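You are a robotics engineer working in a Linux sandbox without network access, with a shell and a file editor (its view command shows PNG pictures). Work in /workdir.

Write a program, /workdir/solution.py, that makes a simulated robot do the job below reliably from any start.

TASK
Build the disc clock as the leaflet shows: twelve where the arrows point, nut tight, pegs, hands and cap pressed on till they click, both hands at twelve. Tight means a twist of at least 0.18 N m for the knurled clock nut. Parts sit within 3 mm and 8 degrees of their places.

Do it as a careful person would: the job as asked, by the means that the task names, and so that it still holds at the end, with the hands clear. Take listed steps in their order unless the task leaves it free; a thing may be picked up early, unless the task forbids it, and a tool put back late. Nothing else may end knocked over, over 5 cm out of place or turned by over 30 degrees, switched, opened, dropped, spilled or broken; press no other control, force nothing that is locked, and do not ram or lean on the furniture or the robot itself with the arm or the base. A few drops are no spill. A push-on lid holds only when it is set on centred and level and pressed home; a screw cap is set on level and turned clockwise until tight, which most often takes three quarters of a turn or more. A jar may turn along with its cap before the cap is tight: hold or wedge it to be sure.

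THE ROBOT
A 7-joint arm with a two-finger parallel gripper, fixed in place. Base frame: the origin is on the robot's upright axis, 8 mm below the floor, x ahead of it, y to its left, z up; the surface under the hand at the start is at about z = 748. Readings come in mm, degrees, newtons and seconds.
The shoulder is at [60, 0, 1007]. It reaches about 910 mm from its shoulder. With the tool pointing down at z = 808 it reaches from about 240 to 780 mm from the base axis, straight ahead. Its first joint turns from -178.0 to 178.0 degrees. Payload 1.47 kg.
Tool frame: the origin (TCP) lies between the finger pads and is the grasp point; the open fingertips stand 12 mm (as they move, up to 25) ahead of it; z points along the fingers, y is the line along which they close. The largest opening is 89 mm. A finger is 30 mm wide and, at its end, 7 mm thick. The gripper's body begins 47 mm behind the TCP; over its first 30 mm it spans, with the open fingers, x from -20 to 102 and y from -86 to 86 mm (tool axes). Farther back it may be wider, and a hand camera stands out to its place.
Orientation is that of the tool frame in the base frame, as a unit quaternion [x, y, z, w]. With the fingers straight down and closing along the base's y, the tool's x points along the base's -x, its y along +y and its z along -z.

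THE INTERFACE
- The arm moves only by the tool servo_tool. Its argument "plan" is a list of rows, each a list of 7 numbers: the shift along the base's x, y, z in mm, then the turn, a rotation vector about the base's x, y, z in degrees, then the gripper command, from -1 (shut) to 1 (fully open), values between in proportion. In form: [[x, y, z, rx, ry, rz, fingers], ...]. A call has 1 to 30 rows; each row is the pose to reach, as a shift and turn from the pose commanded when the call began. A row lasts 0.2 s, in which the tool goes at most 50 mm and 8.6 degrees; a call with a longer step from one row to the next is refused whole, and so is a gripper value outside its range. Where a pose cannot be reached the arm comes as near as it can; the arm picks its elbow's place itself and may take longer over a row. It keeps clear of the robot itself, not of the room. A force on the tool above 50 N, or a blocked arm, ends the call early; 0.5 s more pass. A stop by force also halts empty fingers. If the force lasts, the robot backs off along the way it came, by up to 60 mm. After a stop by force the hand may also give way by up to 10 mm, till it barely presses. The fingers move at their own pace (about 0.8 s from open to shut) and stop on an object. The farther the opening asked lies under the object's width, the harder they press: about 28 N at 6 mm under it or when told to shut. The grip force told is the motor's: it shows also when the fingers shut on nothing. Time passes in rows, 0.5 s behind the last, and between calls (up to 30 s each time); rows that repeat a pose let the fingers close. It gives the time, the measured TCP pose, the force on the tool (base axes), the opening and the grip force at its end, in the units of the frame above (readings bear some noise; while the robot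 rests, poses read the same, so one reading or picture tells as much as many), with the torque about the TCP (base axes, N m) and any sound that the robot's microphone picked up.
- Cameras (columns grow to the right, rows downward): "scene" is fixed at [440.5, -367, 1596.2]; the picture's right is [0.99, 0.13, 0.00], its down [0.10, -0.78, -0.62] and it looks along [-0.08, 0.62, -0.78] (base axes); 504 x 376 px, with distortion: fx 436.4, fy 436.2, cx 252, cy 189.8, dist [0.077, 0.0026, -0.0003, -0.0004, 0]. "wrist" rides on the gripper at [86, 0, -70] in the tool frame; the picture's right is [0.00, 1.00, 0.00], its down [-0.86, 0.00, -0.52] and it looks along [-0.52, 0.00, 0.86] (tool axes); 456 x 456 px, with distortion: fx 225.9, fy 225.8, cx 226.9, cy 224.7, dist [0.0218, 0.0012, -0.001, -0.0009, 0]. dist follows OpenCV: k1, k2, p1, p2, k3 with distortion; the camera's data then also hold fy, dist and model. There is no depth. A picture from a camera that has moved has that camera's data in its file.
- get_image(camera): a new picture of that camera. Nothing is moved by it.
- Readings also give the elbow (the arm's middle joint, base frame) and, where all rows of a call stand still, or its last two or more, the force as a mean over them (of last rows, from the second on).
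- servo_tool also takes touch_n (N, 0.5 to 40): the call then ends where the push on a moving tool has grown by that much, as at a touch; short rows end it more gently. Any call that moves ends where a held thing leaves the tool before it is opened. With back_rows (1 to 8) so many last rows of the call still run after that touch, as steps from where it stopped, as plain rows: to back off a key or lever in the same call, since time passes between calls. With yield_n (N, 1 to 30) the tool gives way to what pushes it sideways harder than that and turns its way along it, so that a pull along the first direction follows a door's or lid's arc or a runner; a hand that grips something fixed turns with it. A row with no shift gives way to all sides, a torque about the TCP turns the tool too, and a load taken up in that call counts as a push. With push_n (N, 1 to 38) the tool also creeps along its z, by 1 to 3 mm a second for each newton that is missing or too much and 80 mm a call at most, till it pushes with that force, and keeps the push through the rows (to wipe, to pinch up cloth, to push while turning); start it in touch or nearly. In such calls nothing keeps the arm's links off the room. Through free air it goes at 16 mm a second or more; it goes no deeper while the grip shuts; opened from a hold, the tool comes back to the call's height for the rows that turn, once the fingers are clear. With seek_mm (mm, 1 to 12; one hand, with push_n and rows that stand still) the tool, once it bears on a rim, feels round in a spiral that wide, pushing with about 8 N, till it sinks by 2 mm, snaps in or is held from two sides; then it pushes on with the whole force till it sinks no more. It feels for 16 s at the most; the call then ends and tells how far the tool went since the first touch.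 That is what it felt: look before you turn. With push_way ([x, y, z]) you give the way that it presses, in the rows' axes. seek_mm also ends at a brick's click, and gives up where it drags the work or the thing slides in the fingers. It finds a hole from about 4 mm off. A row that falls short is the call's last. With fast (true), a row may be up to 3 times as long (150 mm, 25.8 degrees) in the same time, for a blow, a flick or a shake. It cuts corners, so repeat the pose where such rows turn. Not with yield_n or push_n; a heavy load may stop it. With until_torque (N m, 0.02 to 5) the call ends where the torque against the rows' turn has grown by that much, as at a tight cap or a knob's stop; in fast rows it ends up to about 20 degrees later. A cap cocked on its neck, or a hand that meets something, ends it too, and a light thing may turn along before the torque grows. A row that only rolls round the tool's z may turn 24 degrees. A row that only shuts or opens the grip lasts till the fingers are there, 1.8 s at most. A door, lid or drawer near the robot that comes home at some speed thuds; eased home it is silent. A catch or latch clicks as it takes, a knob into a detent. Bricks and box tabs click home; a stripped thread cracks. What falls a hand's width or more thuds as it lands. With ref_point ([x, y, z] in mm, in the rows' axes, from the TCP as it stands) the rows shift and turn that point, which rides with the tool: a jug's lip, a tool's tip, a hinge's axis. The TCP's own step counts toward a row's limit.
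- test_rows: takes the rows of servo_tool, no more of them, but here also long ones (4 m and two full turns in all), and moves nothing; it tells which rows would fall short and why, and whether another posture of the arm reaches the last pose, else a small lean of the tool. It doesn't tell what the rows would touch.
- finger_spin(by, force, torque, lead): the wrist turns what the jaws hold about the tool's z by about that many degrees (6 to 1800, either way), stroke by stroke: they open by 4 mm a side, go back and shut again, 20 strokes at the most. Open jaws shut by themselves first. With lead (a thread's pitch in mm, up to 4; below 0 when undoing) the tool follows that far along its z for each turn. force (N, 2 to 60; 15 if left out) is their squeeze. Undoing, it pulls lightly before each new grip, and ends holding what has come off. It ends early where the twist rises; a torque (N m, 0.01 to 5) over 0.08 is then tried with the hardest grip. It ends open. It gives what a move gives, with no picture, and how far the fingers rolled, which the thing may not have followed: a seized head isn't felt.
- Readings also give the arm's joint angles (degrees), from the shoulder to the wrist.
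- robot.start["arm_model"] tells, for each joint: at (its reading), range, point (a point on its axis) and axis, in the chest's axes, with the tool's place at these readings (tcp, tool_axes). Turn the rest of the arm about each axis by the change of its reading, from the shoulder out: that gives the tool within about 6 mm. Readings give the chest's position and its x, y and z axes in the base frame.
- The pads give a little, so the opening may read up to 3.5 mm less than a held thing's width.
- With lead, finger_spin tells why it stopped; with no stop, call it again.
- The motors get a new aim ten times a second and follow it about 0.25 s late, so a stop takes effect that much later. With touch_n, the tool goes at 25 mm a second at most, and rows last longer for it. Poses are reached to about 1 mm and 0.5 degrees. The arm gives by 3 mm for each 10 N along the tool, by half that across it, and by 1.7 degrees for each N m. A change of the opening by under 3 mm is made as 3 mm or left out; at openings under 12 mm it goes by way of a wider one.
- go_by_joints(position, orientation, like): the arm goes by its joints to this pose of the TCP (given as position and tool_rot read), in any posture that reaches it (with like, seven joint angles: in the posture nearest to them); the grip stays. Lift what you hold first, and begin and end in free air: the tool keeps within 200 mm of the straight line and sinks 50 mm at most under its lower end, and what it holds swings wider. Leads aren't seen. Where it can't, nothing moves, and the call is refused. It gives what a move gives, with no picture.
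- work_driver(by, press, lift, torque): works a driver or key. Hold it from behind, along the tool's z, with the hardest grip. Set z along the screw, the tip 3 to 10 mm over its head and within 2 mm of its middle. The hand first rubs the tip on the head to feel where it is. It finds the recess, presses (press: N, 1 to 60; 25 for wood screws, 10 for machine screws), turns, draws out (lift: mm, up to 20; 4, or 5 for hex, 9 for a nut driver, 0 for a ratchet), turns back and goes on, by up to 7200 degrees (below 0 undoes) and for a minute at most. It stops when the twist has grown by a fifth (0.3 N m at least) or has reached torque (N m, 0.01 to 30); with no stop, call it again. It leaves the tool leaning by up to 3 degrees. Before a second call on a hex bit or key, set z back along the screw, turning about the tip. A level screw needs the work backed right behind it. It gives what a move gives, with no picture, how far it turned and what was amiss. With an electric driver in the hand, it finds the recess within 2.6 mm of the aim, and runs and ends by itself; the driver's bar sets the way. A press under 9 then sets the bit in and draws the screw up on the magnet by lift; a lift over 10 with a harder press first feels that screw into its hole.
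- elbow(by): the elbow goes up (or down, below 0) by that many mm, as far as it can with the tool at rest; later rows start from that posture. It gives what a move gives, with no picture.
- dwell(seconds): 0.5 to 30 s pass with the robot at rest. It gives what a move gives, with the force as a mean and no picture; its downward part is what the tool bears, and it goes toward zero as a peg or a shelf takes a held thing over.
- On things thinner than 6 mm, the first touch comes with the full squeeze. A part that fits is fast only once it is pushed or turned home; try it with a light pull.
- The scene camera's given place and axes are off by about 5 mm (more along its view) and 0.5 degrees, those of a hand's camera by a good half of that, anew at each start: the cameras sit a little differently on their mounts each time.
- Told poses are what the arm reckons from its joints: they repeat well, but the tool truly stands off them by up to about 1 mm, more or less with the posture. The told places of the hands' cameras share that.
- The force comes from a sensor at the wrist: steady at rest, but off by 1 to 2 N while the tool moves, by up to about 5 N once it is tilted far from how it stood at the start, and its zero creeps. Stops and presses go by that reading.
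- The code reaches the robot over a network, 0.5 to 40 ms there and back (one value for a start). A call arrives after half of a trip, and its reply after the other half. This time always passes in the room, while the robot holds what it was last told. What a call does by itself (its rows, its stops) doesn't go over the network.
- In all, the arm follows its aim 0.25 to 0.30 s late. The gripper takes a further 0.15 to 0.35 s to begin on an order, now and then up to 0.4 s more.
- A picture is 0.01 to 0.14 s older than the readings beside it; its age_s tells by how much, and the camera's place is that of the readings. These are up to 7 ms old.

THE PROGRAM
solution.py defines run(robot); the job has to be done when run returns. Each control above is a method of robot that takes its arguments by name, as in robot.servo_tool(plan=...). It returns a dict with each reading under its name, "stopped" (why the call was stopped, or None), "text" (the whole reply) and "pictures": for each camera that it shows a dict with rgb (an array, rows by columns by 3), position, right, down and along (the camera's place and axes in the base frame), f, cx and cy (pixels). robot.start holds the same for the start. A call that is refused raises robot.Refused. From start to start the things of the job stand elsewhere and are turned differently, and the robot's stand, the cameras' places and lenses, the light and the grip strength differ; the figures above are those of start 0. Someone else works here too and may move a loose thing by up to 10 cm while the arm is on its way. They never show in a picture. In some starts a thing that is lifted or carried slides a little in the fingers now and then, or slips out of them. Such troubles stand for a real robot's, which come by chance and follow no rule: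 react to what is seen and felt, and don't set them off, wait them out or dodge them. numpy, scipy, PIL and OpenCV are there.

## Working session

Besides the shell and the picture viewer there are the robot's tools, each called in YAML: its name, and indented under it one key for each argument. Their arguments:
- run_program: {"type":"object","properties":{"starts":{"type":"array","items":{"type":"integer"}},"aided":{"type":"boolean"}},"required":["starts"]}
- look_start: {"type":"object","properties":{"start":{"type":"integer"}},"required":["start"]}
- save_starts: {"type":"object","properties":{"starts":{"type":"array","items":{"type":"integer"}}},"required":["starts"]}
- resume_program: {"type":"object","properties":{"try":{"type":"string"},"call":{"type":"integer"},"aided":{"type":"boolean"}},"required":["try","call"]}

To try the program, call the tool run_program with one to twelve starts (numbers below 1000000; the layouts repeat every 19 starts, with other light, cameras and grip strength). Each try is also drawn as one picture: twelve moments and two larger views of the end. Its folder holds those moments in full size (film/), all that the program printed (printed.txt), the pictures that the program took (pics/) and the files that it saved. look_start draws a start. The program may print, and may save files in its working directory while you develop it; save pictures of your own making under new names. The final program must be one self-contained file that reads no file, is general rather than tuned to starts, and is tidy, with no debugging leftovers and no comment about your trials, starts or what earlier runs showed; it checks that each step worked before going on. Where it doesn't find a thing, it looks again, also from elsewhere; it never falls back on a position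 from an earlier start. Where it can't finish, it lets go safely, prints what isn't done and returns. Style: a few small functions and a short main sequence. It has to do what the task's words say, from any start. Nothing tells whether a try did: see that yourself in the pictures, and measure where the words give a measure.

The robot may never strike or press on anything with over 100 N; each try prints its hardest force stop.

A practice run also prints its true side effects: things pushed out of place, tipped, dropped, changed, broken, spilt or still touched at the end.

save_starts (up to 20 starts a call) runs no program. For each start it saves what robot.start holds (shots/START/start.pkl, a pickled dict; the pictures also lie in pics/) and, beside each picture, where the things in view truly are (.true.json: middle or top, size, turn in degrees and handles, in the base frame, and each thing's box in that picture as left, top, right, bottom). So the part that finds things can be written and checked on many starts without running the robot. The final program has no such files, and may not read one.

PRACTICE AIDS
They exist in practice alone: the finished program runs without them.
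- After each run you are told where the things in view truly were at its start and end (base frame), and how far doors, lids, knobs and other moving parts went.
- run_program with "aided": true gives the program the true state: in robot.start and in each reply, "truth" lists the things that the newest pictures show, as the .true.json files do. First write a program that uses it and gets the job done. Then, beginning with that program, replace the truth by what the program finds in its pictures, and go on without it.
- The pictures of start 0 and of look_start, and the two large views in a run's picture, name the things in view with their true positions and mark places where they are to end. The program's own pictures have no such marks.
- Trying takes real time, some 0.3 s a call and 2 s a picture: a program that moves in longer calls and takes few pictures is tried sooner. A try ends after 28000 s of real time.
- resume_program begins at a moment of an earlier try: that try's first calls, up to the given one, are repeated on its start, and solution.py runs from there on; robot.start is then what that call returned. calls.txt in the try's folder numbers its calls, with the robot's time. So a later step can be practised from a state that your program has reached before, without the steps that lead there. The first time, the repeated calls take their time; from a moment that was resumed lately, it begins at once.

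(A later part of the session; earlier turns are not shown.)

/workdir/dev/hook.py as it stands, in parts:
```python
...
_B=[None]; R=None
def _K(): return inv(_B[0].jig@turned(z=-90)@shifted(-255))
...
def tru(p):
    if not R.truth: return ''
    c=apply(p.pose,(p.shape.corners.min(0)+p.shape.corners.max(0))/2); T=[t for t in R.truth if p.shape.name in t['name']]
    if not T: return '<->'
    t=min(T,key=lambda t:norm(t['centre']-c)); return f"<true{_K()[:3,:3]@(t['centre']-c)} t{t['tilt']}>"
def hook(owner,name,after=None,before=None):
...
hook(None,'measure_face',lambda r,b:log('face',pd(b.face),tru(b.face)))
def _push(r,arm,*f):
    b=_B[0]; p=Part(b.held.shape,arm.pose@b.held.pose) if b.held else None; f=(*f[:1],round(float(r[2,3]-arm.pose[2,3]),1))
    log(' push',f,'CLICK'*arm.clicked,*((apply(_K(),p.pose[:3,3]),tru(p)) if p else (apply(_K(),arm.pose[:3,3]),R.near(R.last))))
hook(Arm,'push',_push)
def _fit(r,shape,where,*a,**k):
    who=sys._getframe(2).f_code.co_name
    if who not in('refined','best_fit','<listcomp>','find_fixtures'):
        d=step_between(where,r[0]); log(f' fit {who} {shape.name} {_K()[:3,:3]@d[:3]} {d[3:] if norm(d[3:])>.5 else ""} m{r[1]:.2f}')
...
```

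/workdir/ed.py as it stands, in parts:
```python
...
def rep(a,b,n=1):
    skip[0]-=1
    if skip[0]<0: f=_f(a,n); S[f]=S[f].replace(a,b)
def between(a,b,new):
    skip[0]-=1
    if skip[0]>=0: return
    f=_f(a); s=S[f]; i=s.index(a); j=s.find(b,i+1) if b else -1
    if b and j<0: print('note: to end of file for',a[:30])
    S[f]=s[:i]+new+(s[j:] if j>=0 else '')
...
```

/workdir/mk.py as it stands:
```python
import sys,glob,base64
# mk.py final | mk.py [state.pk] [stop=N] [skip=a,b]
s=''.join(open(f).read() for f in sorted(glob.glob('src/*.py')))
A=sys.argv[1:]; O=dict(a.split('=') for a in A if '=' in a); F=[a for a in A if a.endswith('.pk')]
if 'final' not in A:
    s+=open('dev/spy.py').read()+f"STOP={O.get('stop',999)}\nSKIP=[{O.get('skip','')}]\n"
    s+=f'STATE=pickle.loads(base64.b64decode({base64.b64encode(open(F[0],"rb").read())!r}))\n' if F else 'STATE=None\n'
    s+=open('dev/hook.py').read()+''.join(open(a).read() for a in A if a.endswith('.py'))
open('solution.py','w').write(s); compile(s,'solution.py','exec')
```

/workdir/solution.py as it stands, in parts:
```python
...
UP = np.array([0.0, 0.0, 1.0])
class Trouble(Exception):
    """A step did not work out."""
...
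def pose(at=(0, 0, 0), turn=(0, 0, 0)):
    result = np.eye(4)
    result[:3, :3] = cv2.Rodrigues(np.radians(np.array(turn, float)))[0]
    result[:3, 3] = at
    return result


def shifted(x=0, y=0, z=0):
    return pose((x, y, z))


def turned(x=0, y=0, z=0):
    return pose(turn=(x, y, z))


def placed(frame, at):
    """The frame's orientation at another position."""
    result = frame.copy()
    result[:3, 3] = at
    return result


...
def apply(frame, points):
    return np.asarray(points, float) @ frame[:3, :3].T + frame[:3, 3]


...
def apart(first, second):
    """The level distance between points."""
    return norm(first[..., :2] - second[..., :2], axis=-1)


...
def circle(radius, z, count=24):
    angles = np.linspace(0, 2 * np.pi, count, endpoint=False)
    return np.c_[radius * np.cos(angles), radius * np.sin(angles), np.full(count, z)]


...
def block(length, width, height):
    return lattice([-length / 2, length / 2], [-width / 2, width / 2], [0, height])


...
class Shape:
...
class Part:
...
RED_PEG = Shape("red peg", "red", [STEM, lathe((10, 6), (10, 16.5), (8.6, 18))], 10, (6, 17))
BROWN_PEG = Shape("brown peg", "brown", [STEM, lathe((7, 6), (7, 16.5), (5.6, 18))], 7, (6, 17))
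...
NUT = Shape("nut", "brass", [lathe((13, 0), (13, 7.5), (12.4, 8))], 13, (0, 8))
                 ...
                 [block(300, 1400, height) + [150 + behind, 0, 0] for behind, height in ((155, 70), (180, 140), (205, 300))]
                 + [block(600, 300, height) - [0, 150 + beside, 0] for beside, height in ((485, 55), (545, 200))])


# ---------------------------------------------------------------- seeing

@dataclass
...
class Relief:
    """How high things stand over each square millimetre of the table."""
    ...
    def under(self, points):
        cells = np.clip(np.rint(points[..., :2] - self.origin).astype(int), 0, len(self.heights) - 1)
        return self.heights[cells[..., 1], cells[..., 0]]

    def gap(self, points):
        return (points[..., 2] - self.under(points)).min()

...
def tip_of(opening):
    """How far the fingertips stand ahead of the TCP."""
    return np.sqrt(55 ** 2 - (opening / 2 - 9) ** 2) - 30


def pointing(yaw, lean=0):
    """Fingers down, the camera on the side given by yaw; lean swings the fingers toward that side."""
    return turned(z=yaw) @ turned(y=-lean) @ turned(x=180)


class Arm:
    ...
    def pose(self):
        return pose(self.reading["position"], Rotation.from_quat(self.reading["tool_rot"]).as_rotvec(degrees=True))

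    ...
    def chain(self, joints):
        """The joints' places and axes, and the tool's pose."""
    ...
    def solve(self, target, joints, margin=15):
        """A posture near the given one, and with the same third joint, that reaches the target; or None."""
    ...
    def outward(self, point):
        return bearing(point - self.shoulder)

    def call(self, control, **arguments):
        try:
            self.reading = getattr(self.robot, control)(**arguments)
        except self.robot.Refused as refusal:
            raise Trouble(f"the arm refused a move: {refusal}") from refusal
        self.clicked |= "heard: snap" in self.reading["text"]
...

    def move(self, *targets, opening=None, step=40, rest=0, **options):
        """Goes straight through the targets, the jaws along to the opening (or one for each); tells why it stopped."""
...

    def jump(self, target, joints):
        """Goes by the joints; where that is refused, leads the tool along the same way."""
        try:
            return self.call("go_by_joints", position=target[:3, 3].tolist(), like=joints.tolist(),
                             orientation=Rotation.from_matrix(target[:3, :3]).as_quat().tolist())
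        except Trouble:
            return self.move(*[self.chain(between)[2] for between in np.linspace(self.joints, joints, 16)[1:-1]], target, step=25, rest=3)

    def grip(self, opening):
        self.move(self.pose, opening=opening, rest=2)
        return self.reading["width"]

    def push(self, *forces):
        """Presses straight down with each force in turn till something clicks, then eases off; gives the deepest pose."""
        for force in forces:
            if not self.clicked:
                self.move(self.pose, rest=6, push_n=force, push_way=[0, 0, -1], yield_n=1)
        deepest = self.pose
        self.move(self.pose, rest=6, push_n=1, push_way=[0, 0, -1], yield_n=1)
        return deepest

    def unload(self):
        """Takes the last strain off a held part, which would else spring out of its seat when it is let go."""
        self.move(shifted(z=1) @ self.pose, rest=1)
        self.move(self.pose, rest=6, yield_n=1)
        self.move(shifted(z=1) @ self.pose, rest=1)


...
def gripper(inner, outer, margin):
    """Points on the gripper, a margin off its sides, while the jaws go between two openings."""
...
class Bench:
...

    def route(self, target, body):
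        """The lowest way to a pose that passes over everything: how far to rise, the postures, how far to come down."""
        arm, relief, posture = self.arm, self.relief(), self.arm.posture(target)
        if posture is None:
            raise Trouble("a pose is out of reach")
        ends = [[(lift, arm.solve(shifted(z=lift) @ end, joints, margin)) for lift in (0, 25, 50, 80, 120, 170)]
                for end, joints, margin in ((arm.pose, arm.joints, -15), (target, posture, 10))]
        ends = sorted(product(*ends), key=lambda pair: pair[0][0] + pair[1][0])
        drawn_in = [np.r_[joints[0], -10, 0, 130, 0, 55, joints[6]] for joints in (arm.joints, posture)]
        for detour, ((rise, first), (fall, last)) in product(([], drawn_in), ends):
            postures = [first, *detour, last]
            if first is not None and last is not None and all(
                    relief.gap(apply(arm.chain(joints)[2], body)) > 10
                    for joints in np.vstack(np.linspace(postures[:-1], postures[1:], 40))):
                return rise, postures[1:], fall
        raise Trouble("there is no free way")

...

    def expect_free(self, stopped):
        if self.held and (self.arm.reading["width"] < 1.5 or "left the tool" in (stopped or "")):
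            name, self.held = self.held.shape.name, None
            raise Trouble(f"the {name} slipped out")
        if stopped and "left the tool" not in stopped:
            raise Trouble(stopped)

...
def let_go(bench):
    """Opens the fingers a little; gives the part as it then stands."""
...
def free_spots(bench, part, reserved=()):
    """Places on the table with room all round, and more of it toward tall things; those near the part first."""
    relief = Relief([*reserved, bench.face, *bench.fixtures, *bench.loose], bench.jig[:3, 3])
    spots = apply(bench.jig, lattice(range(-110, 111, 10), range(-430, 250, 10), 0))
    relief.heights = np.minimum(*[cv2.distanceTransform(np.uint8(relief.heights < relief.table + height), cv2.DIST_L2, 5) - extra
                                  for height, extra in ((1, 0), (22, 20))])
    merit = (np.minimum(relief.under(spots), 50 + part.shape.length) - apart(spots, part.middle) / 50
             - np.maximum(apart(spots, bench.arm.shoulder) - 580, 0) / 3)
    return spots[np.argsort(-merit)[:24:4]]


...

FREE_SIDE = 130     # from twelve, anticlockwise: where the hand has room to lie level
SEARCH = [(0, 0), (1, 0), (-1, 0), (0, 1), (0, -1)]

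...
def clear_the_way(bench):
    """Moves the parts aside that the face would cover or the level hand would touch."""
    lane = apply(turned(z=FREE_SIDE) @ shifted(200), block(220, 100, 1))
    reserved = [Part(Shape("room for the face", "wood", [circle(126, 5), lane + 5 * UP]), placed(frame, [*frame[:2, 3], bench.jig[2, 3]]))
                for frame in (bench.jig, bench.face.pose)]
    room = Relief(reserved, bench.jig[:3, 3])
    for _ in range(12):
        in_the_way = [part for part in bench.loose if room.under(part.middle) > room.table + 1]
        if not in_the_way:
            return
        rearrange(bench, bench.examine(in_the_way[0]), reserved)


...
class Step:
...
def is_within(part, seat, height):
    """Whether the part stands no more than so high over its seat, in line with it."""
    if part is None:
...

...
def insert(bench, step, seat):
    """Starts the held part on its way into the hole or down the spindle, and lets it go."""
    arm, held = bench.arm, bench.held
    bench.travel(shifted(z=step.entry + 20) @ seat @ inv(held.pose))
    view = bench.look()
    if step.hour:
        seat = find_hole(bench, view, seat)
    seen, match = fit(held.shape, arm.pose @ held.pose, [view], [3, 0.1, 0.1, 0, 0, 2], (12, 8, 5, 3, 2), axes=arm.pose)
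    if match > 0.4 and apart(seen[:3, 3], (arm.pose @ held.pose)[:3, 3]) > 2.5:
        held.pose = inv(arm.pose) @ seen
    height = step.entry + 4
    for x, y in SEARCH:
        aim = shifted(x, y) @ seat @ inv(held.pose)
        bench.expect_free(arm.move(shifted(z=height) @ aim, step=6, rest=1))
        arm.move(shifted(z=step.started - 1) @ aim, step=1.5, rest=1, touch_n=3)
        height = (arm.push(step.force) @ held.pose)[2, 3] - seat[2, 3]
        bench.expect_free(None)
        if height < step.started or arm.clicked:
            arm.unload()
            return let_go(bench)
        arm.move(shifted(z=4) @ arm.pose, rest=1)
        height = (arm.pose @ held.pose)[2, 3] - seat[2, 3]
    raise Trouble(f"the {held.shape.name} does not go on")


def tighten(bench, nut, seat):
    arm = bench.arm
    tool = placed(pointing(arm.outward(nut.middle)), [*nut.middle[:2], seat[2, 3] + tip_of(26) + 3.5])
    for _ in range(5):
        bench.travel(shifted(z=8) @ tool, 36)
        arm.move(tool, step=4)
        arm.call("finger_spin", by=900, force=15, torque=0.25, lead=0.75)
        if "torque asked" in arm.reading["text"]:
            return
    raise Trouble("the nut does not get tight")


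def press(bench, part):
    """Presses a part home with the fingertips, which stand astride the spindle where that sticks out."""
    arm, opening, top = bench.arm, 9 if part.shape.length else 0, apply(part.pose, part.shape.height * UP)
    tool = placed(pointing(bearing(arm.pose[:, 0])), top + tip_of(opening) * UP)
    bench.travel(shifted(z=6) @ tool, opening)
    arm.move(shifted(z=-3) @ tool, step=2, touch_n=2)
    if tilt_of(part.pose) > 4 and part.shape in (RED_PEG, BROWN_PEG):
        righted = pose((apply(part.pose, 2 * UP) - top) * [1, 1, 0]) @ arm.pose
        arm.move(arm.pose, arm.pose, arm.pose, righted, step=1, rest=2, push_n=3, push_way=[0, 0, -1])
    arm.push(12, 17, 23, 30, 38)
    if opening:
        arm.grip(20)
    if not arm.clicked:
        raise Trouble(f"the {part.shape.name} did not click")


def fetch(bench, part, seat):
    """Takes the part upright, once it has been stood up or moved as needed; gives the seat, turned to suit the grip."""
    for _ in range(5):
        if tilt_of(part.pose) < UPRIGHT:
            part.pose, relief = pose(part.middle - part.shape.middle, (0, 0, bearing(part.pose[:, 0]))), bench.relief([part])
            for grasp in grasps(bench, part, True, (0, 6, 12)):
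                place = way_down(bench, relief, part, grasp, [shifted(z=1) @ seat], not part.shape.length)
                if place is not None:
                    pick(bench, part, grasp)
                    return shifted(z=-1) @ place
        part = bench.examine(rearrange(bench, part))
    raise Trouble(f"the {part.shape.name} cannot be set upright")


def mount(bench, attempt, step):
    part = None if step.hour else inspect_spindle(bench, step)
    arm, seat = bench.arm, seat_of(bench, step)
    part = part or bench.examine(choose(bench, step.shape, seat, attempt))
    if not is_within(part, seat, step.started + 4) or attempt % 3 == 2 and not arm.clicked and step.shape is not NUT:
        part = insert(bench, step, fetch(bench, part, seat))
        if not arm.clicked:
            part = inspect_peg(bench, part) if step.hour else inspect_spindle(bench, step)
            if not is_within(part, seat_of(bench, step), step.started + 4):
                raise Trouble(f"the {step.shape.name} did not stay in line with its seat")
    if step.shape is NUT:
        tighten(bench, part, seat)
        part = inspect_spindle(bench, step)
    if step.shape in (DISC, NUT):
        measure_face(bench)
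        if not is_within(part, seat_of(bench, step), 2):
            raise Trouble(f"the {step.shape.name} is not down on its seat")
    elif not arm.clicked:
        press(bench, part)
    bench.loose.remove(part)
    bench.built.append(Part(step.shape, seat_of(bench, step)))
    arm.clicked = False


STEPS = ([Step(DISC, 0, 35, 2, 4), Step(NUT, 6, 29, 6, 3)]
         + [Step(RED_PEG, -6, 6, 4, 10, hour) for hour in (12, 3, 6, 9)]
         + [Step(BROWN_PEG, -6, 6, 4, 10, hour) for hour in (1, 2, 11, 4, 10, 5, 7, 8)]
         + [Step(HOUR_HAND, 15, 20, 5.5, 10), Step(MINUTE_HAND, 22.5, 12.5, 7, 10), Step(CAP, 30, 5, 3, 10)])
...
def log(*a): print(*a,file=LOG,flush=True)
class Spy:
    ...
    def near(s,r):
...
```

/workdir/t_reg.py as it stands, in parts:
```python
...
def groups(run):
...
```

```bash
cd /workdir && cat ed.py && cat > /tmp/e1.py <<'EOF'
from ed import *
between('    def jump(self, target, joints):','    def grip(self','''    def jump(self, target, joints, splits=3):
        """Goes by the joints; a way that is refused is taken in halves."""
        try:
            return self.call("go_by_joints", position=target[:3, 3].tolist(), like=joints.tolist(),
                             orientation=Rotation.from_matrix(target[:3, :3]).as_quat().tolist())
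        except Trouble:
            if not splits:
                return self.move(target, step=25, rest=3)
        midway = (self.joints + joints) / 2
        return self.jump(self.chain(midway)[2], midway, splits - 1) or self.jump(target, joints, splits - 1)

''')
between('    def push(self, *forces):','    def unload(self','''    def slide_down(self, force):
        """Pushes a held part down while it finds its own way, then eases off; gives the deepest pose."""
        self.move(self.pose, rest=6, push_n=force, push_way=[0, 0, -1], yield_n=1)
        deepest = self.pose
        self.move(self.pose, rest=6, push_n=1, push_way=[0, 0, -1], yield_n=1)
        return deepest

    def press_down(self, limit):
        """Presses harder and harder till something clicks or swerves. The arm gives outward, so its aim slants inward."""
        start = self.pose[:3, 3]
        way = apply(turned(z=self.outward(start)) @ turned(y=25), -UP).tolist()
        for force in range(4, limit + 1, 3):
            stopped = self.move(self.pose, rest=5, push_n=force, push_way=way)
            if stopped or self.clicked or apart(self.pose[:3, 3], start) > 3.5:
                break
        self.move(self.pose, rest=8, push_n=1, push_way=way)

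''')
between('    def route(self, target, body):','    def expect_free(','''    def body(self, *openings):
        """Points on the hand, with what it holds."""
        hand = gripper(min(openings), max(openings), 10)
        return np.vstack([hand, apply(self.held.pose, self.held.shape.points)]) if self.held else hand

    def route(self, target, before, after):
        """The lowest way to a pose that passes over everything: how far to rise, the postures, how far to come down."""
        def is_free(postures, body):
            return all(relief.gap(apply(arm.chain(joints)[2], body)) > 10 for joints in postures)

        arm, relief, posture = self.arm, self.relief(), self.arm.posture(target)
        if posture is None:
            raise Trouble("a pose is out of reach")
        ends = [[(lift, arm.solve(shifted(z=lift) @ end, joints, margin)) for lift in (0, 25, 50, 80, 120, 170)]
                for end, joints, margin in ((arm.pose, arm.joints, -15), (target, posture, 10))]
        ends = sorted(product(*ends), key=lambda pair: pair[0][0] + pair[1][0])
        drawn_in = [np.r_[joints[0], -10, 0, 130, 0, 55, joints[6]] for joints in (arm.joints, posture)]
        for detour, ((rise, first), (fall, last)) in product(([], drawn_in), ends):
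            postures = [first, *detour, last]
            if (first is not None and last is not None and is_free([first], self.body(before, after))
                    and is_free(np.vstack(np.linspace(postures[:-1], postures[1:], 40)), self.body(after))):
                return rise, postures[1:], fall
        raise Trouble("there is no free way")

    def travel(self, target, opening=None):
        arm, width = self.arm, round(self.arm.reading["width"])
        rise, (*detour, last), fall = self.route(target, width, width if opening is None else opening)
        if rise:
            self.expect_free(arm.move(shifted(z=rise) @ arm.pose, step=20))
        if opening not in (None, arm.opening):
            arm.grip(opening)
        for joints in detour:
            self.expect_free(arm.jump(arm.chain(joints)[2], joints))
        self.expect_free(arm.jump(shifted(z=fall) @ target, last))
        if fall:
            self.expect_free(arm.move(target, step=20, rest=2))

''')
between('    height = step.entry + 4\n    for x, y in SEARCH:','def tighten(','''    height = step.entry + 6
    for x, y in SEARCH:
        aim = shifted(x, y) @ seat @ inv(held.pose)
        bench.expect_free(arm.move(shifted(z=height) @ aim, step=6, rest=2))
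        arm.move(shifted(z=1) @ aim, step=1.5, rest=1, touch_n=3)
        deepest = arm.slide_down(step.force) if step.force else arm.pose
        bench.expect_free(None)
        if (deepest @ held.pose)[2, 3] < seat[2, 3] + step.started or arm.clicked:
            arm.unload()
            return let_go(bench)
        arm.move(shifted(z=4) @ arm.pose, rest=1)
        height = (arm.pose @ held.pose)[2, 3] - seat[2, 3]
    raise Trouble(f"the {held.shape.name} does not go on")


''')
between('def press(bench, part):','def fetch(','''def press(bench, part, limit):
    """Presses a part home with the fingertips, which stand astride the spindle where that sticks out."""
    arm, opening = bench.arm, 9 if part.shape.length else 0
    tool = placed(pointing(arm.outward(part.middle)), part.pose[:3, 3] + (part.shape.height + tip_of(opening)) * UP)
    bench.travel(shifted(z=6) @ tool, opening)
    arm.move(shifted(z=-3) @ tool, step=1, touch_n=2)
    arm.press_down(limit)
    if opening:
        arm.grip(20)
    if not arm.clicked:
        raise Trouble(f"the {part.shape.name} did not click")


''')
rep('''    if not is_within(part, seat, step.started + 4) or attempt % 3 == 2 and not arm.clicked and step.shape is not NUT:
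''','''    anew = not is_within(part, seat, step.started + 4) or attempt % 3 == 2 and not arm.clicked and step.shape is not NUT
    if anew:
''')
rep('        press(bench, part)\n','        press(bench, part, 22 if anew else 34)\n')
rep('Step(RED_PEG, -6, 6, 4, 10, hour)','Step(RED_PEG, -6, 8, 10, 0, hour)')
rep('Step(BROWN_PEG, -6, 6, 4, 10, hour)','Step(BROWN_PEG, -6, 8, 10, 0, hour)')
rep('''    lane = apply(turned(z=FREE_SIDE) @ shifted(200), block(220, 100, 1))
    reserved = [Part(Shape("room for the face", "wood", [circle(126, 5), lane + 5 * UP]), placed(frame, [*frame[:2, 3], bench.jig[2, 3]]))
                for frame in (bench.jig, bench.face.pose)]
''','''    reserved = [Part(WORK_ROOM, placed(frame, [*frame[:2, 3], bench.jig[2, 3]])) for frame in (bench.jig, bench.face.pose)]
''')
rep('''FREE_SIDE = 130     # from twelve, anticlockwise: where the hand has room to lie level
''','')
rep('''for beside, height in ((485, 55), (545, 200))])
''','''for beside, height in ((485, 55), (545, 200))])
FREE_SIDE = 130     # from twelve, anticlockwise: where the hand has room to lie level
WORK_ROOM = Shape("room for the face and the level hand", "light",
                  [circle(126, 5), apply(turned(z=FREE_SIDE) @ shifted(200), block(220, 100, 5))])
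''')
rep('''             - np.maximum(apart(spots, bench.arm.shoulder) - 580, 0) / 3)
''','''             - np.maximum(apart(spots, bench.arm.shoulder) - 580, 0) / 3
             - 3 * Relief([Part(WORK_ROOM, bench.jig)], bench.jig[:3, 3]).under(spots))
''')
EOF
PYTHONPATH=. python /tmp/e1.py && python - <<'EOF'
s=open('/workdir/dev/hook.py').read()
a=s.index('def _push('); b=s.index('def _fit(')
s=s[:a]+'''def _push(r,arm,*f):
    b=_B[0]; p=Part(b.held.shape,r@b.held.pose)
    log(' slide',f,'CLICK'*arm.clicked,apply(_K(),p.pose[:3,3]),tru(Part(b.held.shape,arm.pose@b.held.pose)))
hook(Arm,'slide_down',_push)
_P=[0,0]
hook(Arm,'press_down',lambda r,arm,f:log(' press',4+3*(R.n-_P[0]-2),'CLICK'*arm.clicked,_K()[:3,:3]@(arm.pose[:3,3]-_P[1]),R.near(R.last)),lambda arm,f:_P.__setitem__(slice(0,2),[R.n,arm.pose[:3,3]]))
'''+s[b:]
open('/workdir/dev/hook.py','w').write(s)
EOF
python mk.py runs/030_start48/state_0378.pk && python -c "
import solution as s, numpy as np
print(s.apply(s.turned(z=0)@s.turned(y=25),-s.UP))"; rm -f log.txt
```

```text
# transactional edits: nothing is written unless the whole script succeeds
import glob,atexit,sys
S={f:open(f).read() for f in sorted(glob.glob('src/*.py'))}; ok=[True]; skip=[int(sys.argv[1]) if len(sys.argv)>1 else 0]
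def _h(t,v,tb): ok[0]=False; print('EDIT FAILED line',tb.tb_lineno,t.__name__,str(v)[:200])
sys.excepthook=_h
def _f(a,n=1):
    hits=[f for f in S if a in S[f]]; assert len(hits)==1 and S[hits[0]].count(a)==n,(a,hits); return hits[0]
def rep(a,b,n=1):
    skip[0]-=1
    if skip[0]<0: f=_f(a,n); S[f]=S[f].replace(a,b)
def between(a,b,new):
    skip[0]-=1
    if skip[0]>=0: return
    f=_f(a); s=S[f]; i=s.index(a); j=s.find(b,i+1) if b else -1
    if b and j<0: print('note: to end of file for',a[:30])
    S[f]=s[:i]+new+(s[j:] if j>=0 else '')
@atexit.register
def _w():
    if ok[0]:
        for f in S: open(f,'w').write(S[f])
[-0.4  0.  -0.9]
```

resume_program:
  try: "030_start48"
  call: 378
  aided: true

```text
start 48: the program ran to its end; ended at 2179 s after 875 calls; force stops 0; side effects: none; picture: runs/033_start48/film.png
truly, at the start (base frame, mm): clock face middle [438.0, 202.0, 765.0], turned -85.0 degrees; brown centre disc middle [588.0, -228.0, 750.0], turned -90.0 degrees; small brown peg middle [330.0, -89.0, 740.0], turned 150.0 degrees; small brown peg middle [294.0, -143.0, 740.0], turned -152.0 degrees; small brown peg middle [290.0, -281.0, 740.0], turned 10.0 degrees; small brown peg middle [330.0, -458.0, 740.0], turned -44.0 degrees; small brown peg middle [398.0, -228.0, 747.0], turned -85.0 degrees; small brown peg middle [402.0, -278.0, 747.0], turned -85.0 degrees; small brown peg middle [406.0, -328.0, 747.0], turned -85.0 degrees; small brown peg middle [569.0, -430.0, 740.0], turned -23.0 degrees; large red peg middle [447.0, -224.0, 747.0], turned -85.0 degrees; large red peg middle [490.0, -264.0, 742.0], turned -40.0 degrees; large red peg middle [456.0, -323.0, 747.0], turned -85.0 degrees; large red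 peg middle [494.0, -366.0, 742.0], turned -109.0 degrees; knurled clock nut middle [527.0, -227.0, 751.0], turned -85.0 degrees; short blue hour hand middle [584.0, -328.0, 742.0], turned -87.0 degrees
truly, at the end (base frame, mm): clock face middle [458.0, -52.0, 771.0], turned -86.0 degrees; brown centre disc middle [458.0, -52.0, 781.0], turned 52.0 degrees; small brown peg middle [632.0, -217.0, 740.0], turned 40.0 degrees; small brown peg middle [505.0, -120.0, 781.0], turned 172.0 degrees; small brown peg middle [533.0, -88.0, 781.0], turned -113.0 degrees; small brown peg middle [423.0, -127.0, 781.0], turned -133.0 degrees; small brown peg middle [494.0, 23.0, 781.0], turned -120.0 degrees; small brown peg middle [390.0, -99.0, 781.0], turned -45.0 degrees; small brown peg middle [384.0, -16.0, 781.0], turned -37.0 degrees; large red peg middle [541.0, -46.0, 781.0], turned -95.0 degrees; large red peg middle [465.0, -135.0, 781.0], turned -160.0 degrees; large red peg middle [376.0, -58.0, 781.0], turned -44.0 degrees; large red peg middle [452.0, 31.0, 781.0], turned -99.0 degrees; knurled clock nut middle [458.0, -52.0, 788.0], turned -73.0 degrees; short blue hour hand middle [584.0, -328.0, 742.0], turned -87.0 degrees; long green minute hand middle [574.0, -361.0, 750.0], turned -85.0 degrees
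Stopped, as a place cannot be seen. Not mounted: brown peg, hour hand, minute hand, cap.
```

```bash
cd /workdir && ./L 033 150 | grep -v -E 'fit (pick|insert)'
```

```text
##### runs/033_start48
=== mount [('brown peg', 1)] call 378 cpu 1 real 0
examined brown peg [ 280.1 -128.6    6.9] t90 y112 m0.88 <true[-0.2 -0.3  1.2] t90> im 386
picked sc0.62 o5 lean0 w13.9 at [-10.8   0.   19.3] <true[-0.4 -0.4  1.2] t90>
let go brown peg [252.  -82.3  69.7] t0 y168 m1.00 <true[ 0.7 -0.4 -0.1] t0>
examined brown peg [252.8 -82.7  68.9] t0 y84 m0.85 <true[-0.1  0.   0.7] t0> im 406
picked sc1.16 o12 lean0 w13.9 at [ 0.2  0.  20.6] <true[-0.1  0.   0.7] t0>
 fit find_hole hole [-1.8  1.  -0. ]  m0.90
let go brown peg [295.7  72.4  59.4] t0 y79 m1.00 <true[137.   87.7 -48.8] t90>
 fit inspect_peg brown peg [0.1 0.2 0.1] [-1.9 -5.8 -0.6] m0.04
!!! TROUBLE the brown peg did not stay in line with its seat call 425
!!! TROUBLE the brown peg is not where it was call 433
scan 11 
examined brown peg [ 329.3 -172.1    6.9] t90 y-163 m0.87 <true[-0.1 -0.2  1.2] t90> im 473
picked sc1.22 o12 lean10 w18.5 at [ 5.9 -2.5 21.1] <true[-0.  -0.2  1.2] t90>
let go brown peg [677.1 -92.2   6.5] t90 y17 m1.00 <true[-0.1  1.9  1.6] t90>
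examined brown peg [676.6 -90.7   7.2] t90 y15 m0.84 <true[0.4 0.3 0.9] t90> im 492
picked sc1.08 o12 lean0 w13.5 at [-10.9   0.   19. ] <true[-0.7  0.4  0.9] t89>
!!! TROUBLE the arm refused a move: it found no way there; nothing moved call 500
let go brown peg [252.1 -82.5  69.9] t0 y168 m1.00 <true[ 1.6 -0.3 -0.3] t0>
examined brown peg [253.4 -83.3  69. ] t0 y90 m0.78 <true[0.4 0.6 0.7] t0> im 514
picked sc1.16 o12 lean0 w13.9 at [ 0.1  0.  20.5] <true[0.3 0.6 0.7] t0>
 fit find_hole hole [ 0.   0.1 -0. ]  m0.92
let go brown peg [295.8  72.6  59.5] t0 y80 m1.00 <true[ 24.2  59.8 -48.8] t90>
 fit inspect_peg brown peg [-0.   0.1 -0.1] [ 2.  -1.7  0. ] m0.07
!!! TROUBLE the brown peg did not stay in line with its seat call 533
!!! TROUBLE the brown peg is not where it was call 541
scan 11 
examined brown peg [ 469.3 -190.     6.9] t90 y-85 m0.84 <true[-0.4  0.4  1.3] t90> im 583
picked sc1.03 o12 lean0 w13.9 at [-11.   -0.   19.4] <true[-0.7  0.3  1.3] t90>
!!! TROUBLE the arm refused a move: it found no way there; nothing moved call 590
let go brown peg [251.7 -82.3  69.9] t0 y158 m1.00 <true[ 1.  -0.4 -0.2] t0>
examined brown peg [252.4 -82.9  68.8] t0 y67 m0.79 <true[0.3 0.2 0.9] t0> im 604
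picked sc1.16 o12 lean0 w13.9 at [-0.3  0.  20.6] <true[0.4 0.2 0.9] t0>
 fit find_hole hole [ 0.2  0.1 -0. ]  m0.93
let go brown peg [296.7  72.   57.2] t0 y60 m1.00 <true[0.1 0.1 2.5] t1>
 fit inspect_peg brown peg [ 0.1 -0.1 -0.1] [-2.1  2.9  0. ] m0.57
 press 13 CLICK [-0.6 -3.2 -6.5] <brown [296.9  72.2  49.1] in[ 3.3 -0.6 33.2] tilt 0/0>
=== mount [('brown peg', 2)] call 632 cpu 44 real 372
examined brown peg [319.6 130.2   6.3] t90 y-108 m0.88 <true[-0.4 -0.2  1.8] t90> im 643
picked sc0.10 o5 lean10 w13.9 at [ 4.1  0.2 21.8] <true[-2.   4.   2.8] t91>
let go brown peg [667.7 -61.    6.1] t90 y42 m1.00 <true[-4.3 -4.2  2. ] t90>
examined brown peg [662.1 -64.8   7.3] t90 y72 m0.77 <true[0.2 0.3 0.8] t90> im 663
picked sc1.07 o12 lean0 w13.5 at [-10.8  -0.   19.9] <true[-0.1  0.4  0.8] t90>
!!! TROUBLE the arm refused a move: it found no way there; nothing moved call 670
let go brown peg [252.  -82.6  69.5] t0 y158 m1.00 <true[ 0.7 -0.1  0.1] t0>
examined brown peg [252.6 -83.   68.6] t0 y73 m0.86 <true[0.1 0.3 1. ] t0> im 684
picked sc1.16 o12 lean0 w13.5 at [-0.   0.  19.7] <true[-0.   0.4  1. ] t0>
 fit find_hole hole [ 0.5 -0.9 -0. ]  m0.93
let go brown peg [326.9  41.4  58. ] t0 y70 m1.00 <true[-0.5  0.2  1.6] t1>
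 fit inspect_peg brown peg [ 0.  -0.1 -0.1] [-1.1  2.4  0. ] m0.55
 press 16 CLICK [-1.3 -3.5 -7.4] <brown [326.3  40.6  48.1] in[ 2.2 -0.6 34.1] tilt 0/0>
=== mount [('brown peg', 11)] call 712 cpu 49 real 526
!!! TROUBLE the brown peg is not where it was call 721
scan 8 brown peg [ 647.1 -163.4    7.5] t90 y-138 m0.93; brown peg [639.9  75.1   7.4] t90 y-120 m0.85; brown peg [424.9 -75.6  18. ] t0 y93 m0.71; br
examined brown peg [640.1  75.8   6.7] t90 y-117 m0.81 <true[-0.7  0.5  1.4] t90> im 741
picked sc0.50 o12 lean8 w13.9 at [-11.2  -0.   23.4] <true[ 0.3 -0.7  1.4] t90>
let go brown peg [210.8 -43.1  57.9] t0 y15 m1.00 <true[-1.  -0.9 -0.3] t0>
examined brown peg [209.7 -43.5  57.1] t0 y-59 m0.71 <true[ 0.2 -0.5  0.6] t0> im 760
picked sc1.16 o12 lean0 w13.9 at [ 0.3 -0.  21. ] <true[-0.5 -0.4  0.6] t0>
 fit find_hole hole [-0.4 -0.6 -0. ]  m0.91
let go brown peg [212.2  71.8  60.2] t0 y-80 m1.00 <true[-0.4 -8.5 -2.5] t180>
 fit inspect_peg brown peg [-0.   0.5  0.1] [  3.7 -15.    1.4] m0.31
!!! TROUBLE the brown peg did not stay in line with its seat call 778
scan 9 
examined brown peg [211.4  63.7  51.5] t180 y-178 m0.61 <true[ 0.4 -0.4  1.1] t180> im 818
picked sc1.12 o12 lean0 w13.9 at [-9.3 -0.  20.1] <true[ 0.1 -0.1  1.1] t180>
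!!! TROUBLE the arm refused a move: it found no way there; nothing moved call 825
let go brown peg [279.  -22.6  54.5] t90 y137 m1.00 <true[ 0.9 -0.6 -1.4] t90>
examined brown peg [279.3 -23.2  52.8] t90 y138 m0.56 <true[ 0.5 -0.   0.4] t90> im 839
picked sc1.06 o12 lean0 w13.9 at [10.6 -0.  18.8] <true[ 0.6 -0.8  0.4] t90>
let go brown peg [673.6 -82.1   7.4] t90 y29 m1.00 <true[-1.3 -0.3  0.7] t90>
examined brown peg [672.8 -82.5   7.3] t90 y28 m0.81 <true[-0.5  0.1  0.9] t90> im 858
picked sc1.09 o12 lean0 w13.9 at [-10.3   0.   19.1] <true[-0.2 -0.3  0.9] t90>
!!! TROUBLE the arm refused a move: it found no way there; nothing moved call 866
let go brown peg [268.3 -45.9  57.8] t0 y155 m1.00 <true[ 0.6 -0.  -0.2] t0>
examined brown peg [268.3 -46.4  57.1] t0 y93 m0.72 <true[0.5 0.4 0.6] t0> im 880
picked sc1.16 o12 lean0 w13.5 at [-0.3  0.  20.7] <true[0.1 0.6 0.6] t0>
 fit find_hole hole [-0.4 -0.4 -0. ]  m0.92
let go brown peg [213.3  72.1  58.4] t0 y90 m1.00 <true[0.4 1.  1.3] t0>
 fit inspect_peg brown peg [-0.  -0.2 -0.1] [ 0.6  7.6 -0. ] m0.55
 press 13 CLICK [-0.1 -3.2 -6.3] <brown [213.6  72.1  49.1] in[ 3.1  0.  33.5] tilt 0/0>
=== mount [('brown peg', 4)] call 908 cpu 76 real 862
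examined brown peg [431.2 157.6   7.1] t90 y-144 m0.91 <true[ 0.4 -0.   1. ] t90> im 918
!!! TROUBLE the brown peg cannot be taken where it lies call 918
!!! TROUBLE a place cannot be seen call 918
examined brown peg [ 647.  -163.9    7.1] t90 y-140 m0.78 <true[-0.4  0.2  1.1] t90> im 924
picked sc1.44 o12 lean0 w13.9 at [-0.3  0.  19.2] <true[-0.3  0.1  1.1] t90>
let go brown peg [675.6 -90.    7.2] t90 y10 m1.00 <true[-1.4  1.7  1. ] t90>
examined brown peg [674.5 -88.1   7.4] t90 y9 m0.78 <true[-0.3 -0.2  0.7] t90> im 942
picked sc1.08 o12 lean0 w13.9 at [-10.3  -0.   18.9] <true[-0.3 -0.2  0.7] t90>
!!! TROUBLE the arm refused a move: it found no way there; nothing moved call 951
let go brown peg [251.9 -82.4  70.4] t0 y168 m1.00 <true[-0.1 -0.2 -0.7] t0>
examined brown peg [252.4 -82.8  68.9] t0 y87 m0.82 <true[-0.6  0.2  0.8] t0> im 965
picked sc1.16 o12 lean0 w13.9 at [-0.1  0.  20.5] <true[0.4 0.1 0.8] t1>
 fit find_hole hole [-0.5 -0.8 -0. ]  m0.92
let go brown peg [327.  -41.1  58.2] t0 y81 m1.00 <true[-0.5  0.4  1.5] t1>
 fit inspect_peg brown peg [-0.1 -0.1 -0.1] [ 1.6  5.  -0. ] m0.57
 press 19 CLICK [-2.1 -3.3 -7.8] <brown [326.4 -41.7  49.1] in[ 3.  -0.1 33.2] tilt 0/0>
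=== mount [('brown peg', 10)] call 994 cpu 83 real 1028
!!! TROUBLE a place cannot be seen call 994
!!! TROUBLE a place cannot be seen call 994
examined brown peg [424.9 -75.5  17.3] t0 y-114 m0.73 <true[0.1 0.5 0.3] t0> im 1002
picked sc1.16 o12 lean0 w13.5 at [-0.2 -0.  20.9] <true[0.2 0.4 1.3] t0>
 fit find_hole hole [ 0.7  0.6 -0. ]  m0.90
let go brown peg [184.   42.2  60.2] t0 y-80 m1.00 <true[-2.  12.5 -4.6] t91>
 fit inspect_peg brown peg [ 0.3 -0.8  0.1] [-13.3  24.5  -5.5] m0.05
!!! TROUBLE the brown peg did not stay in line with its seat call 1021
examined brown peg [182.5  52.4  52.2] t90 y-86 m0.70 <true[-0.3 -0.1  0.9] t91> im 1027
picked sc1.44 o12 lean0 w13.5 at [ 1.3  0.  19.3] <true[-0.5 -0.2  0.9] t90>
let go brown peg [117.9 113.    7.9] t90 y74 m1.00 <true[ 0.2 -0.3  0.2] t90>
examined brown peg [117.4 112.9   6.6] t90 y74 m0.86 <true[ 0.7 -0.2  1.5] t90> im 1050
picked sc1.37 o12 lean0 w13.5 at [ 0.1 -0.  19.7] <true[-0.2 -0.2  1.5] t90>
let go brown peg [658.8 -81.2   8.2] t90 y54 m1.00 <true[-0.2 -0.3 -0.1] t90>
examined brown peg [658.6 -81.6   6.7] t90 y53 m0.79 <true[-0.   0.1  1.4] t90> im 1072
picked sc1.08 o12 lean0 w13.5 at [-10.7  -0.   19.8] <true[ 0.1 -0.   1.4] t90>
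!!! TROUBLE the arm refused a move: it found no way there; nothing moved call 1079
let go brown peg [251.8 -82.3  69.4] t0 y168 m1.00 <true[ 1.  -0.4  0.2] t0>
examined brown peg [252.5 -82.9  69. ] t0 y117 m0.85 <true[0.2 0.2 0.7] t0> im 1093
picked sc1.16 o12 lean0 w13.9 at [ 0.1  0.  21. ] <true[-0.3  0.3  0.7] t0>
 fit find_hole hole [ 0.2 -0.1 -0. ]  m0.92
let go brown peg [184.1  43.5  59.2] t0 y139 m1.00 <true[-1.3 -2.9 -3.5] t36>
 fit inspect_peg brown peg [ 0.4 -0.  -0.2] [-13.    3.4  -0.1] m0.54
 press 22  [-0.1 -0.2  0.1] <brown [182.8  40.6  53.1] in[-2.6 -1.9 34.6] tilt 40/0>
!!! TROUBLE the brown peg did not click call 1124
examined brown peg [181.7  39.1  53.6] t34 y-118 m0.61 <true[0.5 0.3 0.6] t36> im 1132
picked sc0.74 o12 lean0 w13.9 at [ 7.4  0.  24.1] <true[0.4 0.3 0.6] t36>
let go brown peg [210.5 -42.3  57.4] t0 y124 m1.00 <true[0.5 1.2 0.2] t0>
examined brown peg [210.9 -41.2  57.1] t0 y-57 m0.70 <true[0.1 0.1 0.6] t0> im 1150
picked sc1.16 o12 lean0 w13.9 at [ 0.1 -0.  20.1] <true[0.  0.1 0.6] t0>
 fit find_hole hole [ 0.1  0.3 -0. ]  m0.92
let go brown peg [183.8  43.5  59.3] t0 y-51 m1.00 <true[0.3 0.  0.4] t1>
 fit inspect_peg brown peg [ 0.1 -0.1 -0.2] [-3.4  5.4  0. ] m0.61
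 press 19 CLICK [-0.  -3.8 -7.2] <brown [184.   42.5  49.1] in[ 2.7  0.1 33.2] tilt 0/0>
=== mount [('brown peg', 5)] call 1179 cpu 96 real 1428
!!! TROUBLE a place cannot be seen call 1179
!!! TROUBLE a place cannot be seen call 1179
examined brown peg [475.1 -75.5  17.3] t0 y-107 m0.66 <true[0.1 0.2 0.3] t0> im 1187
picked sc1.16 o12 lean0 w13.9 at [-0.2 -0.  20.8] <true[-0.6 -0.1  1.3] t0>
 fit find_hole hole [ 0.7  0.7 -0. ]  m0.91
let go brown peg [296.2 -71.1  59.1] t0 y-81 m1.00 <true[-0.4 -0.2  0.5] t1>
 fit inspect_peg brown peg [-0.1 -0.3  0. ] [ 2.7  7.6 -0. ] m0.52
 press 13 CLICK [-1.5 -3.3 -6.9] <brown [295.8 -72.3  49.1] in[ 2.3  0.3 33.1] tilt 0/0>
=== mount [('brown peg', 7)] call 1214 cpu 97 real 1517
!!! TROUBLE a place cannot be seen call 1214
!!! TROUBLE a place cannot be seen call 1214
examined brown peg [525.  -75.4  17.9] t0 y74 m0.76 <true[ 0.3 -0.1 -0.3] t0> im 1222
picked sc1.16 o12 lean0 w13.9 at [-0.1  0.  20.8] <true[-0.3 -0.4  0.7] t0>
 fit find_hole hole [-0.1 -0.1 -0. ]  m0.92
let go brown peg [212.6 -71.   60. ] t0 y120 m1.00 <true[ 0.  -0.3 -0.4] t0>
 fit inspect_peg brown peg [-0.  -0.2 -0.1] [-1.   6.5  0. ] m0.69
 press 16 CLICK [-0.5 -3.8 -7. ] <brown [212.6 -71.3  49.1] in[ 3.2 -0.  33.4] tilt 1/0>
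=== mount [('brown peg', 8)] call 1251 cpu 99 real 1619
!!! TROUBLE a place cannot be seen call 1251
!!! TROUBLE a place cannot be seen call 1251
!!! TROUBLE a place cannot be seen call 1251
!!! TROUBLE a place cannot be seen call 1251
!!! TROUBLE a place cannot be seen call 1251
!!! TROUBLE a place cannot be seen call 1251
!!! TROUBLE a place cannot be seen call 1251
!!! TROUBLE a place cannot be seen call 1251
END call 1253 cpu 99 real 1628
Stopped, as a place cannot be seen. Not mounted: brown peg, hour hand, minute hand, cap.
```

```bash
cd /workdir && for r in "415 422" "522 529" "614 621" "768 775" "1010 1017" "1103 1110" "1229 1236"; do ./P 033_start48 $r | grep '^#' | grep -v image | cut -c1-110; echo; done
```

```text
#416 {5} [295.5 72.5 85.9] F [0.9 -0.5 -0] w 13.9 <[295.9 72.2 64.1] t0/0> 
#417 {10, t3} [295.9 72.4 78] F [0.8 -1.2 0.5] w 13.9 <[295.9 72.2 56.1] t1/0> TOUCH8
#418 {2} [295.6 72.4 79.2] F [0.6 -0.7 -0.2] w 13.9 <[295.9 72.2 57.1] t0/0> 
#419 {7y} [295.7 72.4 79.2] F [0.7 -0.6 -0.4] w 13.9 <[295.9 72.2 57.1] t0/0> 
#420 {2} [295.7 72.4 80] F [0.5 -0.4 -0.2] w 13.9 <[295.9 72.2 58.1] t0/0> 
#421 {3} [295.7 72.5 80] F [0.4 -0.4 -0.3] w 21.4 <[254.7 83.7 49.1] t0/0> 
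#422 {2} [295.7 72.4 104.8] F [0.4 -0.4 -0.3] w 21.4 <[254.7 83.7 49.1] t0/0> 

#522 {4} [295.8 71.2 99.3] F [0.6 -0.4 -0.3] w 13.9 <[295.8 71.2 77.1] t1/0> 
#524 {5} [295.6 72.5 85.1] F [0.5 -0.5 -0] w 13.9 <[295.9 72.2 63.1] t1/1> 
#525 {10, t3} [295.7 72.6 78.1] F [0.5 -0.7 0.6] w 13.9 <[295.9 72.2 56.1] t1/1> TOUCH7
#526 {2} [295.7 72.4 79] F [0.7 -0.6 -0] w 13.9 <[295.9 72.2 57.1] t1/1> 
#527 {7y} [295.7 72.5 79] F [0.6 -0.5 0.1] w 13.9 <[295.9 72.2 57.1] t1/1> 
#528 {2} [295.6 72.6 79.9] F [0.4 -0.3 -0.2] w 13.9 <[295.9 72.2 58.1] t1/0> 
#529 {3} [295.7 72.6 79.9] F [0.4 -0.5 -0.1] w 21.4 <[254.7 83.7 49.1] t0/0> 

#614 {5} [295.5 72.6 85.3] F [0.5 -0.4 -0.2] w 13.9 <[295.9 72.2 64.1] t1/0> 
#615 {10, t3} [295.8 72.5 76.2] F [0.2 -0.8 1.2] w 13.9 <[295.9 72.2 54.1] t1/0> TOUCH9
#616 {2} [296.8 72.4 77.7] F [0 -0.8 0.6] w 13.9 <[296.9 72.2 56.1] t0/0> 
#617 {7y} [296.8 72.4 77.7] F [0.8 -0.4 0.3] w 13.9 <[296.9 72.2 56.1] t1/0> 
#618 {2} [296.8 72.4 77.7] F [0.6 -0.3 0.4] w 13.9 <[296.9 72.2 56.1] t0/0> 
#619 {3} [296.8 72.4 77.7] F [0.5 -0 -0.4] w 21.4 <[296.9 72.2 57.1] t1/0> 
#620 {2} [296.7 72.3 102.8] F [0 -0.9 -0.4] w 21.4 <[296.9 72.2 57.1] t1/0> 
#621 {3} [296.8 72.1 103.3] F [0.4 -0.4 -0.3] w 88.8 <[296.9 72.2 57.1] t1/0> 

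#769 {5} [212.5 71.5 85.3] F [0.3 -1 -0.2] w 13.9 <[212.5 71.2 63.1] t0/0> 
#770 {10, t3} [213.1 71.8 79] F [1.1 -0.7 -0] w 13.9 <[213.6 72.1 57.1] t1/0> TOUCH7
#771 {2} [211.7 71.8 80.1] F [0.2 -0.8 -0.4] w 13.9 <[211.5 71.3 58.1] t1/0> 
#772 {7y} [211.9 71.9 80.1] F [0.3 -0.8 -0.4] w 13.9 <[212.6 72.2 58.1] t1/0> 
#773 {2} [212.1 71.5 81.1] F [0.3 -0.8 -0.3] w 13.9 <[212.5 71.2 59.1] t1/0> 
#774 {3} [212.1 71.6 81.1] F [0.4 -0.9 -0.2] w 21.4 <[211.8 63.2 55.1] t180/0> 
#775 {2} [212.1 71.2 105.3] F [0.3 -0.7 -0.4] w 21.4 <[211.8 63.2 55.1] t180/0> 

#1010 {5} [185 42.3 99.4] F [-0.1 0 0.2] w 13.5 <[184.9 41.4 77.1] t0/0> 
#1012 {5} [183.9 43.9 85.9] F [-0.2 -0.3 0] w 13.5 <[184.1 43.5 63.1] t0/0> 
#1013 {10, t3} [183.9 43.3 78.8] F [-0 -0.2 0.8] w 13.5 <[184.1 43.5 56.1] t0/0> TOUCH7
#1014 {2} [184 42.2 79.9] F [-0.3 -0.2 -0.1] w 13.5 <[184 42.5 57.1] t0/0> 
#1015 {7y} [184 42.2 79.9] F [-0.2 -0.2 0] w 13.5 <[184 42.5 57.1] t0/0> 
#1016 {2} [184 42.5 81.1] F [-0.2 -0.1 -0.1] w 13.5 <[184 42.5 58.1] t0/0> 
#1017 {3} [184 42.5 81] F [-0.1 -0.2 0.1] w 21.4 <[182 54.7 53.1] t91/0> 

#1103 {5} [184.8 43.3 86.1] F [-0.4 -0.3 -0.3] w 13.9 <[185.1 43.4 63.1] t1/0> 
#1104 {10, t3} [184.1 43.5 78] F [-0.4 -0.8 1.2] w 13.9 <[184.1 43.5 56.1] t2/0> TOUCH8
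#1105 {2} [184 43.5 78.9] F [-0.5 -0.6 -0.1] w 13.9 <[184.1 43.5 57.1] t2/0> 
#1106 {7y} [184 43.6 78.9] F [-0.5 -0.5 -0.1] w 13.9 <[184.1 43.5 57.1] t2/0> 
#1107 {2} [184.1 43.5 80.1] F [-0.5 -0.7 0] w 13.9 <[184.1 43.5 58.1] t2/0> 
#1108 {3} [184.1 43.5 80.1] F [-0.5 -0.7 0] w 21.4 <[182.8 40.6 53.1] t36/0> 
#1109 {2} [183.1 43.2 104.6] F [-0.4 -0.4 0.1] w 21.4 <[182.8 40.6 53.1] t36/0> 
#1110 {3} [183 43.3 104.6] F [-0.5 -0.3 0] w 88.8 <[182.8 40.6 53.1] t36/0> 

#1229 go_by  [211.8 -71.1 125.4] F [-0.1 -0.1 0.3] w 13.9 <[211.6 -71.2 102.1] t0/0> 
#1230 {4} [213.4 -71.5 100.4] F [-0.4 -0.4 0.4] w 13.9 <[213.6 -71.4 77.1] t0/0> 
#1232 {5} [212.7 -71.2 85.7] F [-0.2 -0.7 0.4] w 13.9 <[212.6 -71.3 62.1] t0/0> 
#1233 {10, t3} [212.4 -70.9 78.6] F [-0.6 -0.8 1.8] w 13.9 <[212.6 -71.3 55.1] t0/0> TOUCH8
#1234 {2} [212.6 -70.7 79.8] F [-0.6 0.1 0.6] w 13.9 <[212.6 -71.3 57.1] t0/0> 
#1235 {7y} [212.6 -70.7 79.8] F [-0.6 -0.2 0.5] w 13.9 <[212.6 -71.3 57.1] t0/0> 
#1236 {2} [212.5 -70.9 80.8] F [-0.8 -0.4 0.2] w 13.9 <[212.6 -71.3 57.1] t0/0> 
```

```bash
cd /workdir && cat > t_rel.py <<'EOF'
# releases over holes in all runs: residual force, tilt, height before and after
import re,glob,sys
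import numpy as np
pat=re.compile(r'^#(\d+) (\w+) +(\{.*?\})? ?t\d+ \[(.*?)\] F \[(.*?)\] w ([\d.]+) q .*?<(.{5}) \[(.*?)\] in\[(.*?)\] tilt (\d+)/')
v=lambda s:np.array(s.split(),float)
for f in sorted(sum((glob.glob(f'runs/{r}*/log.txt') for r in sys.argv[1:]),[])):
    L=[m.groups() for m in map(pat.match,open(f)) if m]
    for a,b in zip(L,L[1:]):
        c=v(a[7]); 
        if 12<float(a[5])<21 and float(b[5])>float(a[5])+.5 and a[6] in('brown','red p') and abs(np.hypot(c[0]-255,c[1])-83)<4 and c[2]<62 and float(a[5])<(15 if a[6]=='brown' else 20.5) and v(a[8])[2]<28:
            d=v(b[7])-c; ok=np.linalg.norm(d[:2])<2.5 and int(b[9])<12 and b[6]==a[6]
            print(f[5:8],f[14:16],a[0],a[6][:3],'dF',(v(a[4])-v(b[4])).round(1),'z',c[2],'t',a[9],'->',*((f'{v(b[7])[2]} t{b[9]}',) if ok else ('POP',)))
EOF
python t_rel.py 022 023 025 026 027 028 030 031 033 | awk '{print}' | sed 's/  */ /g' | cut -c1-90 | paste - - | column -t -s$'\t'
```

```text
bash: column: command not found
```

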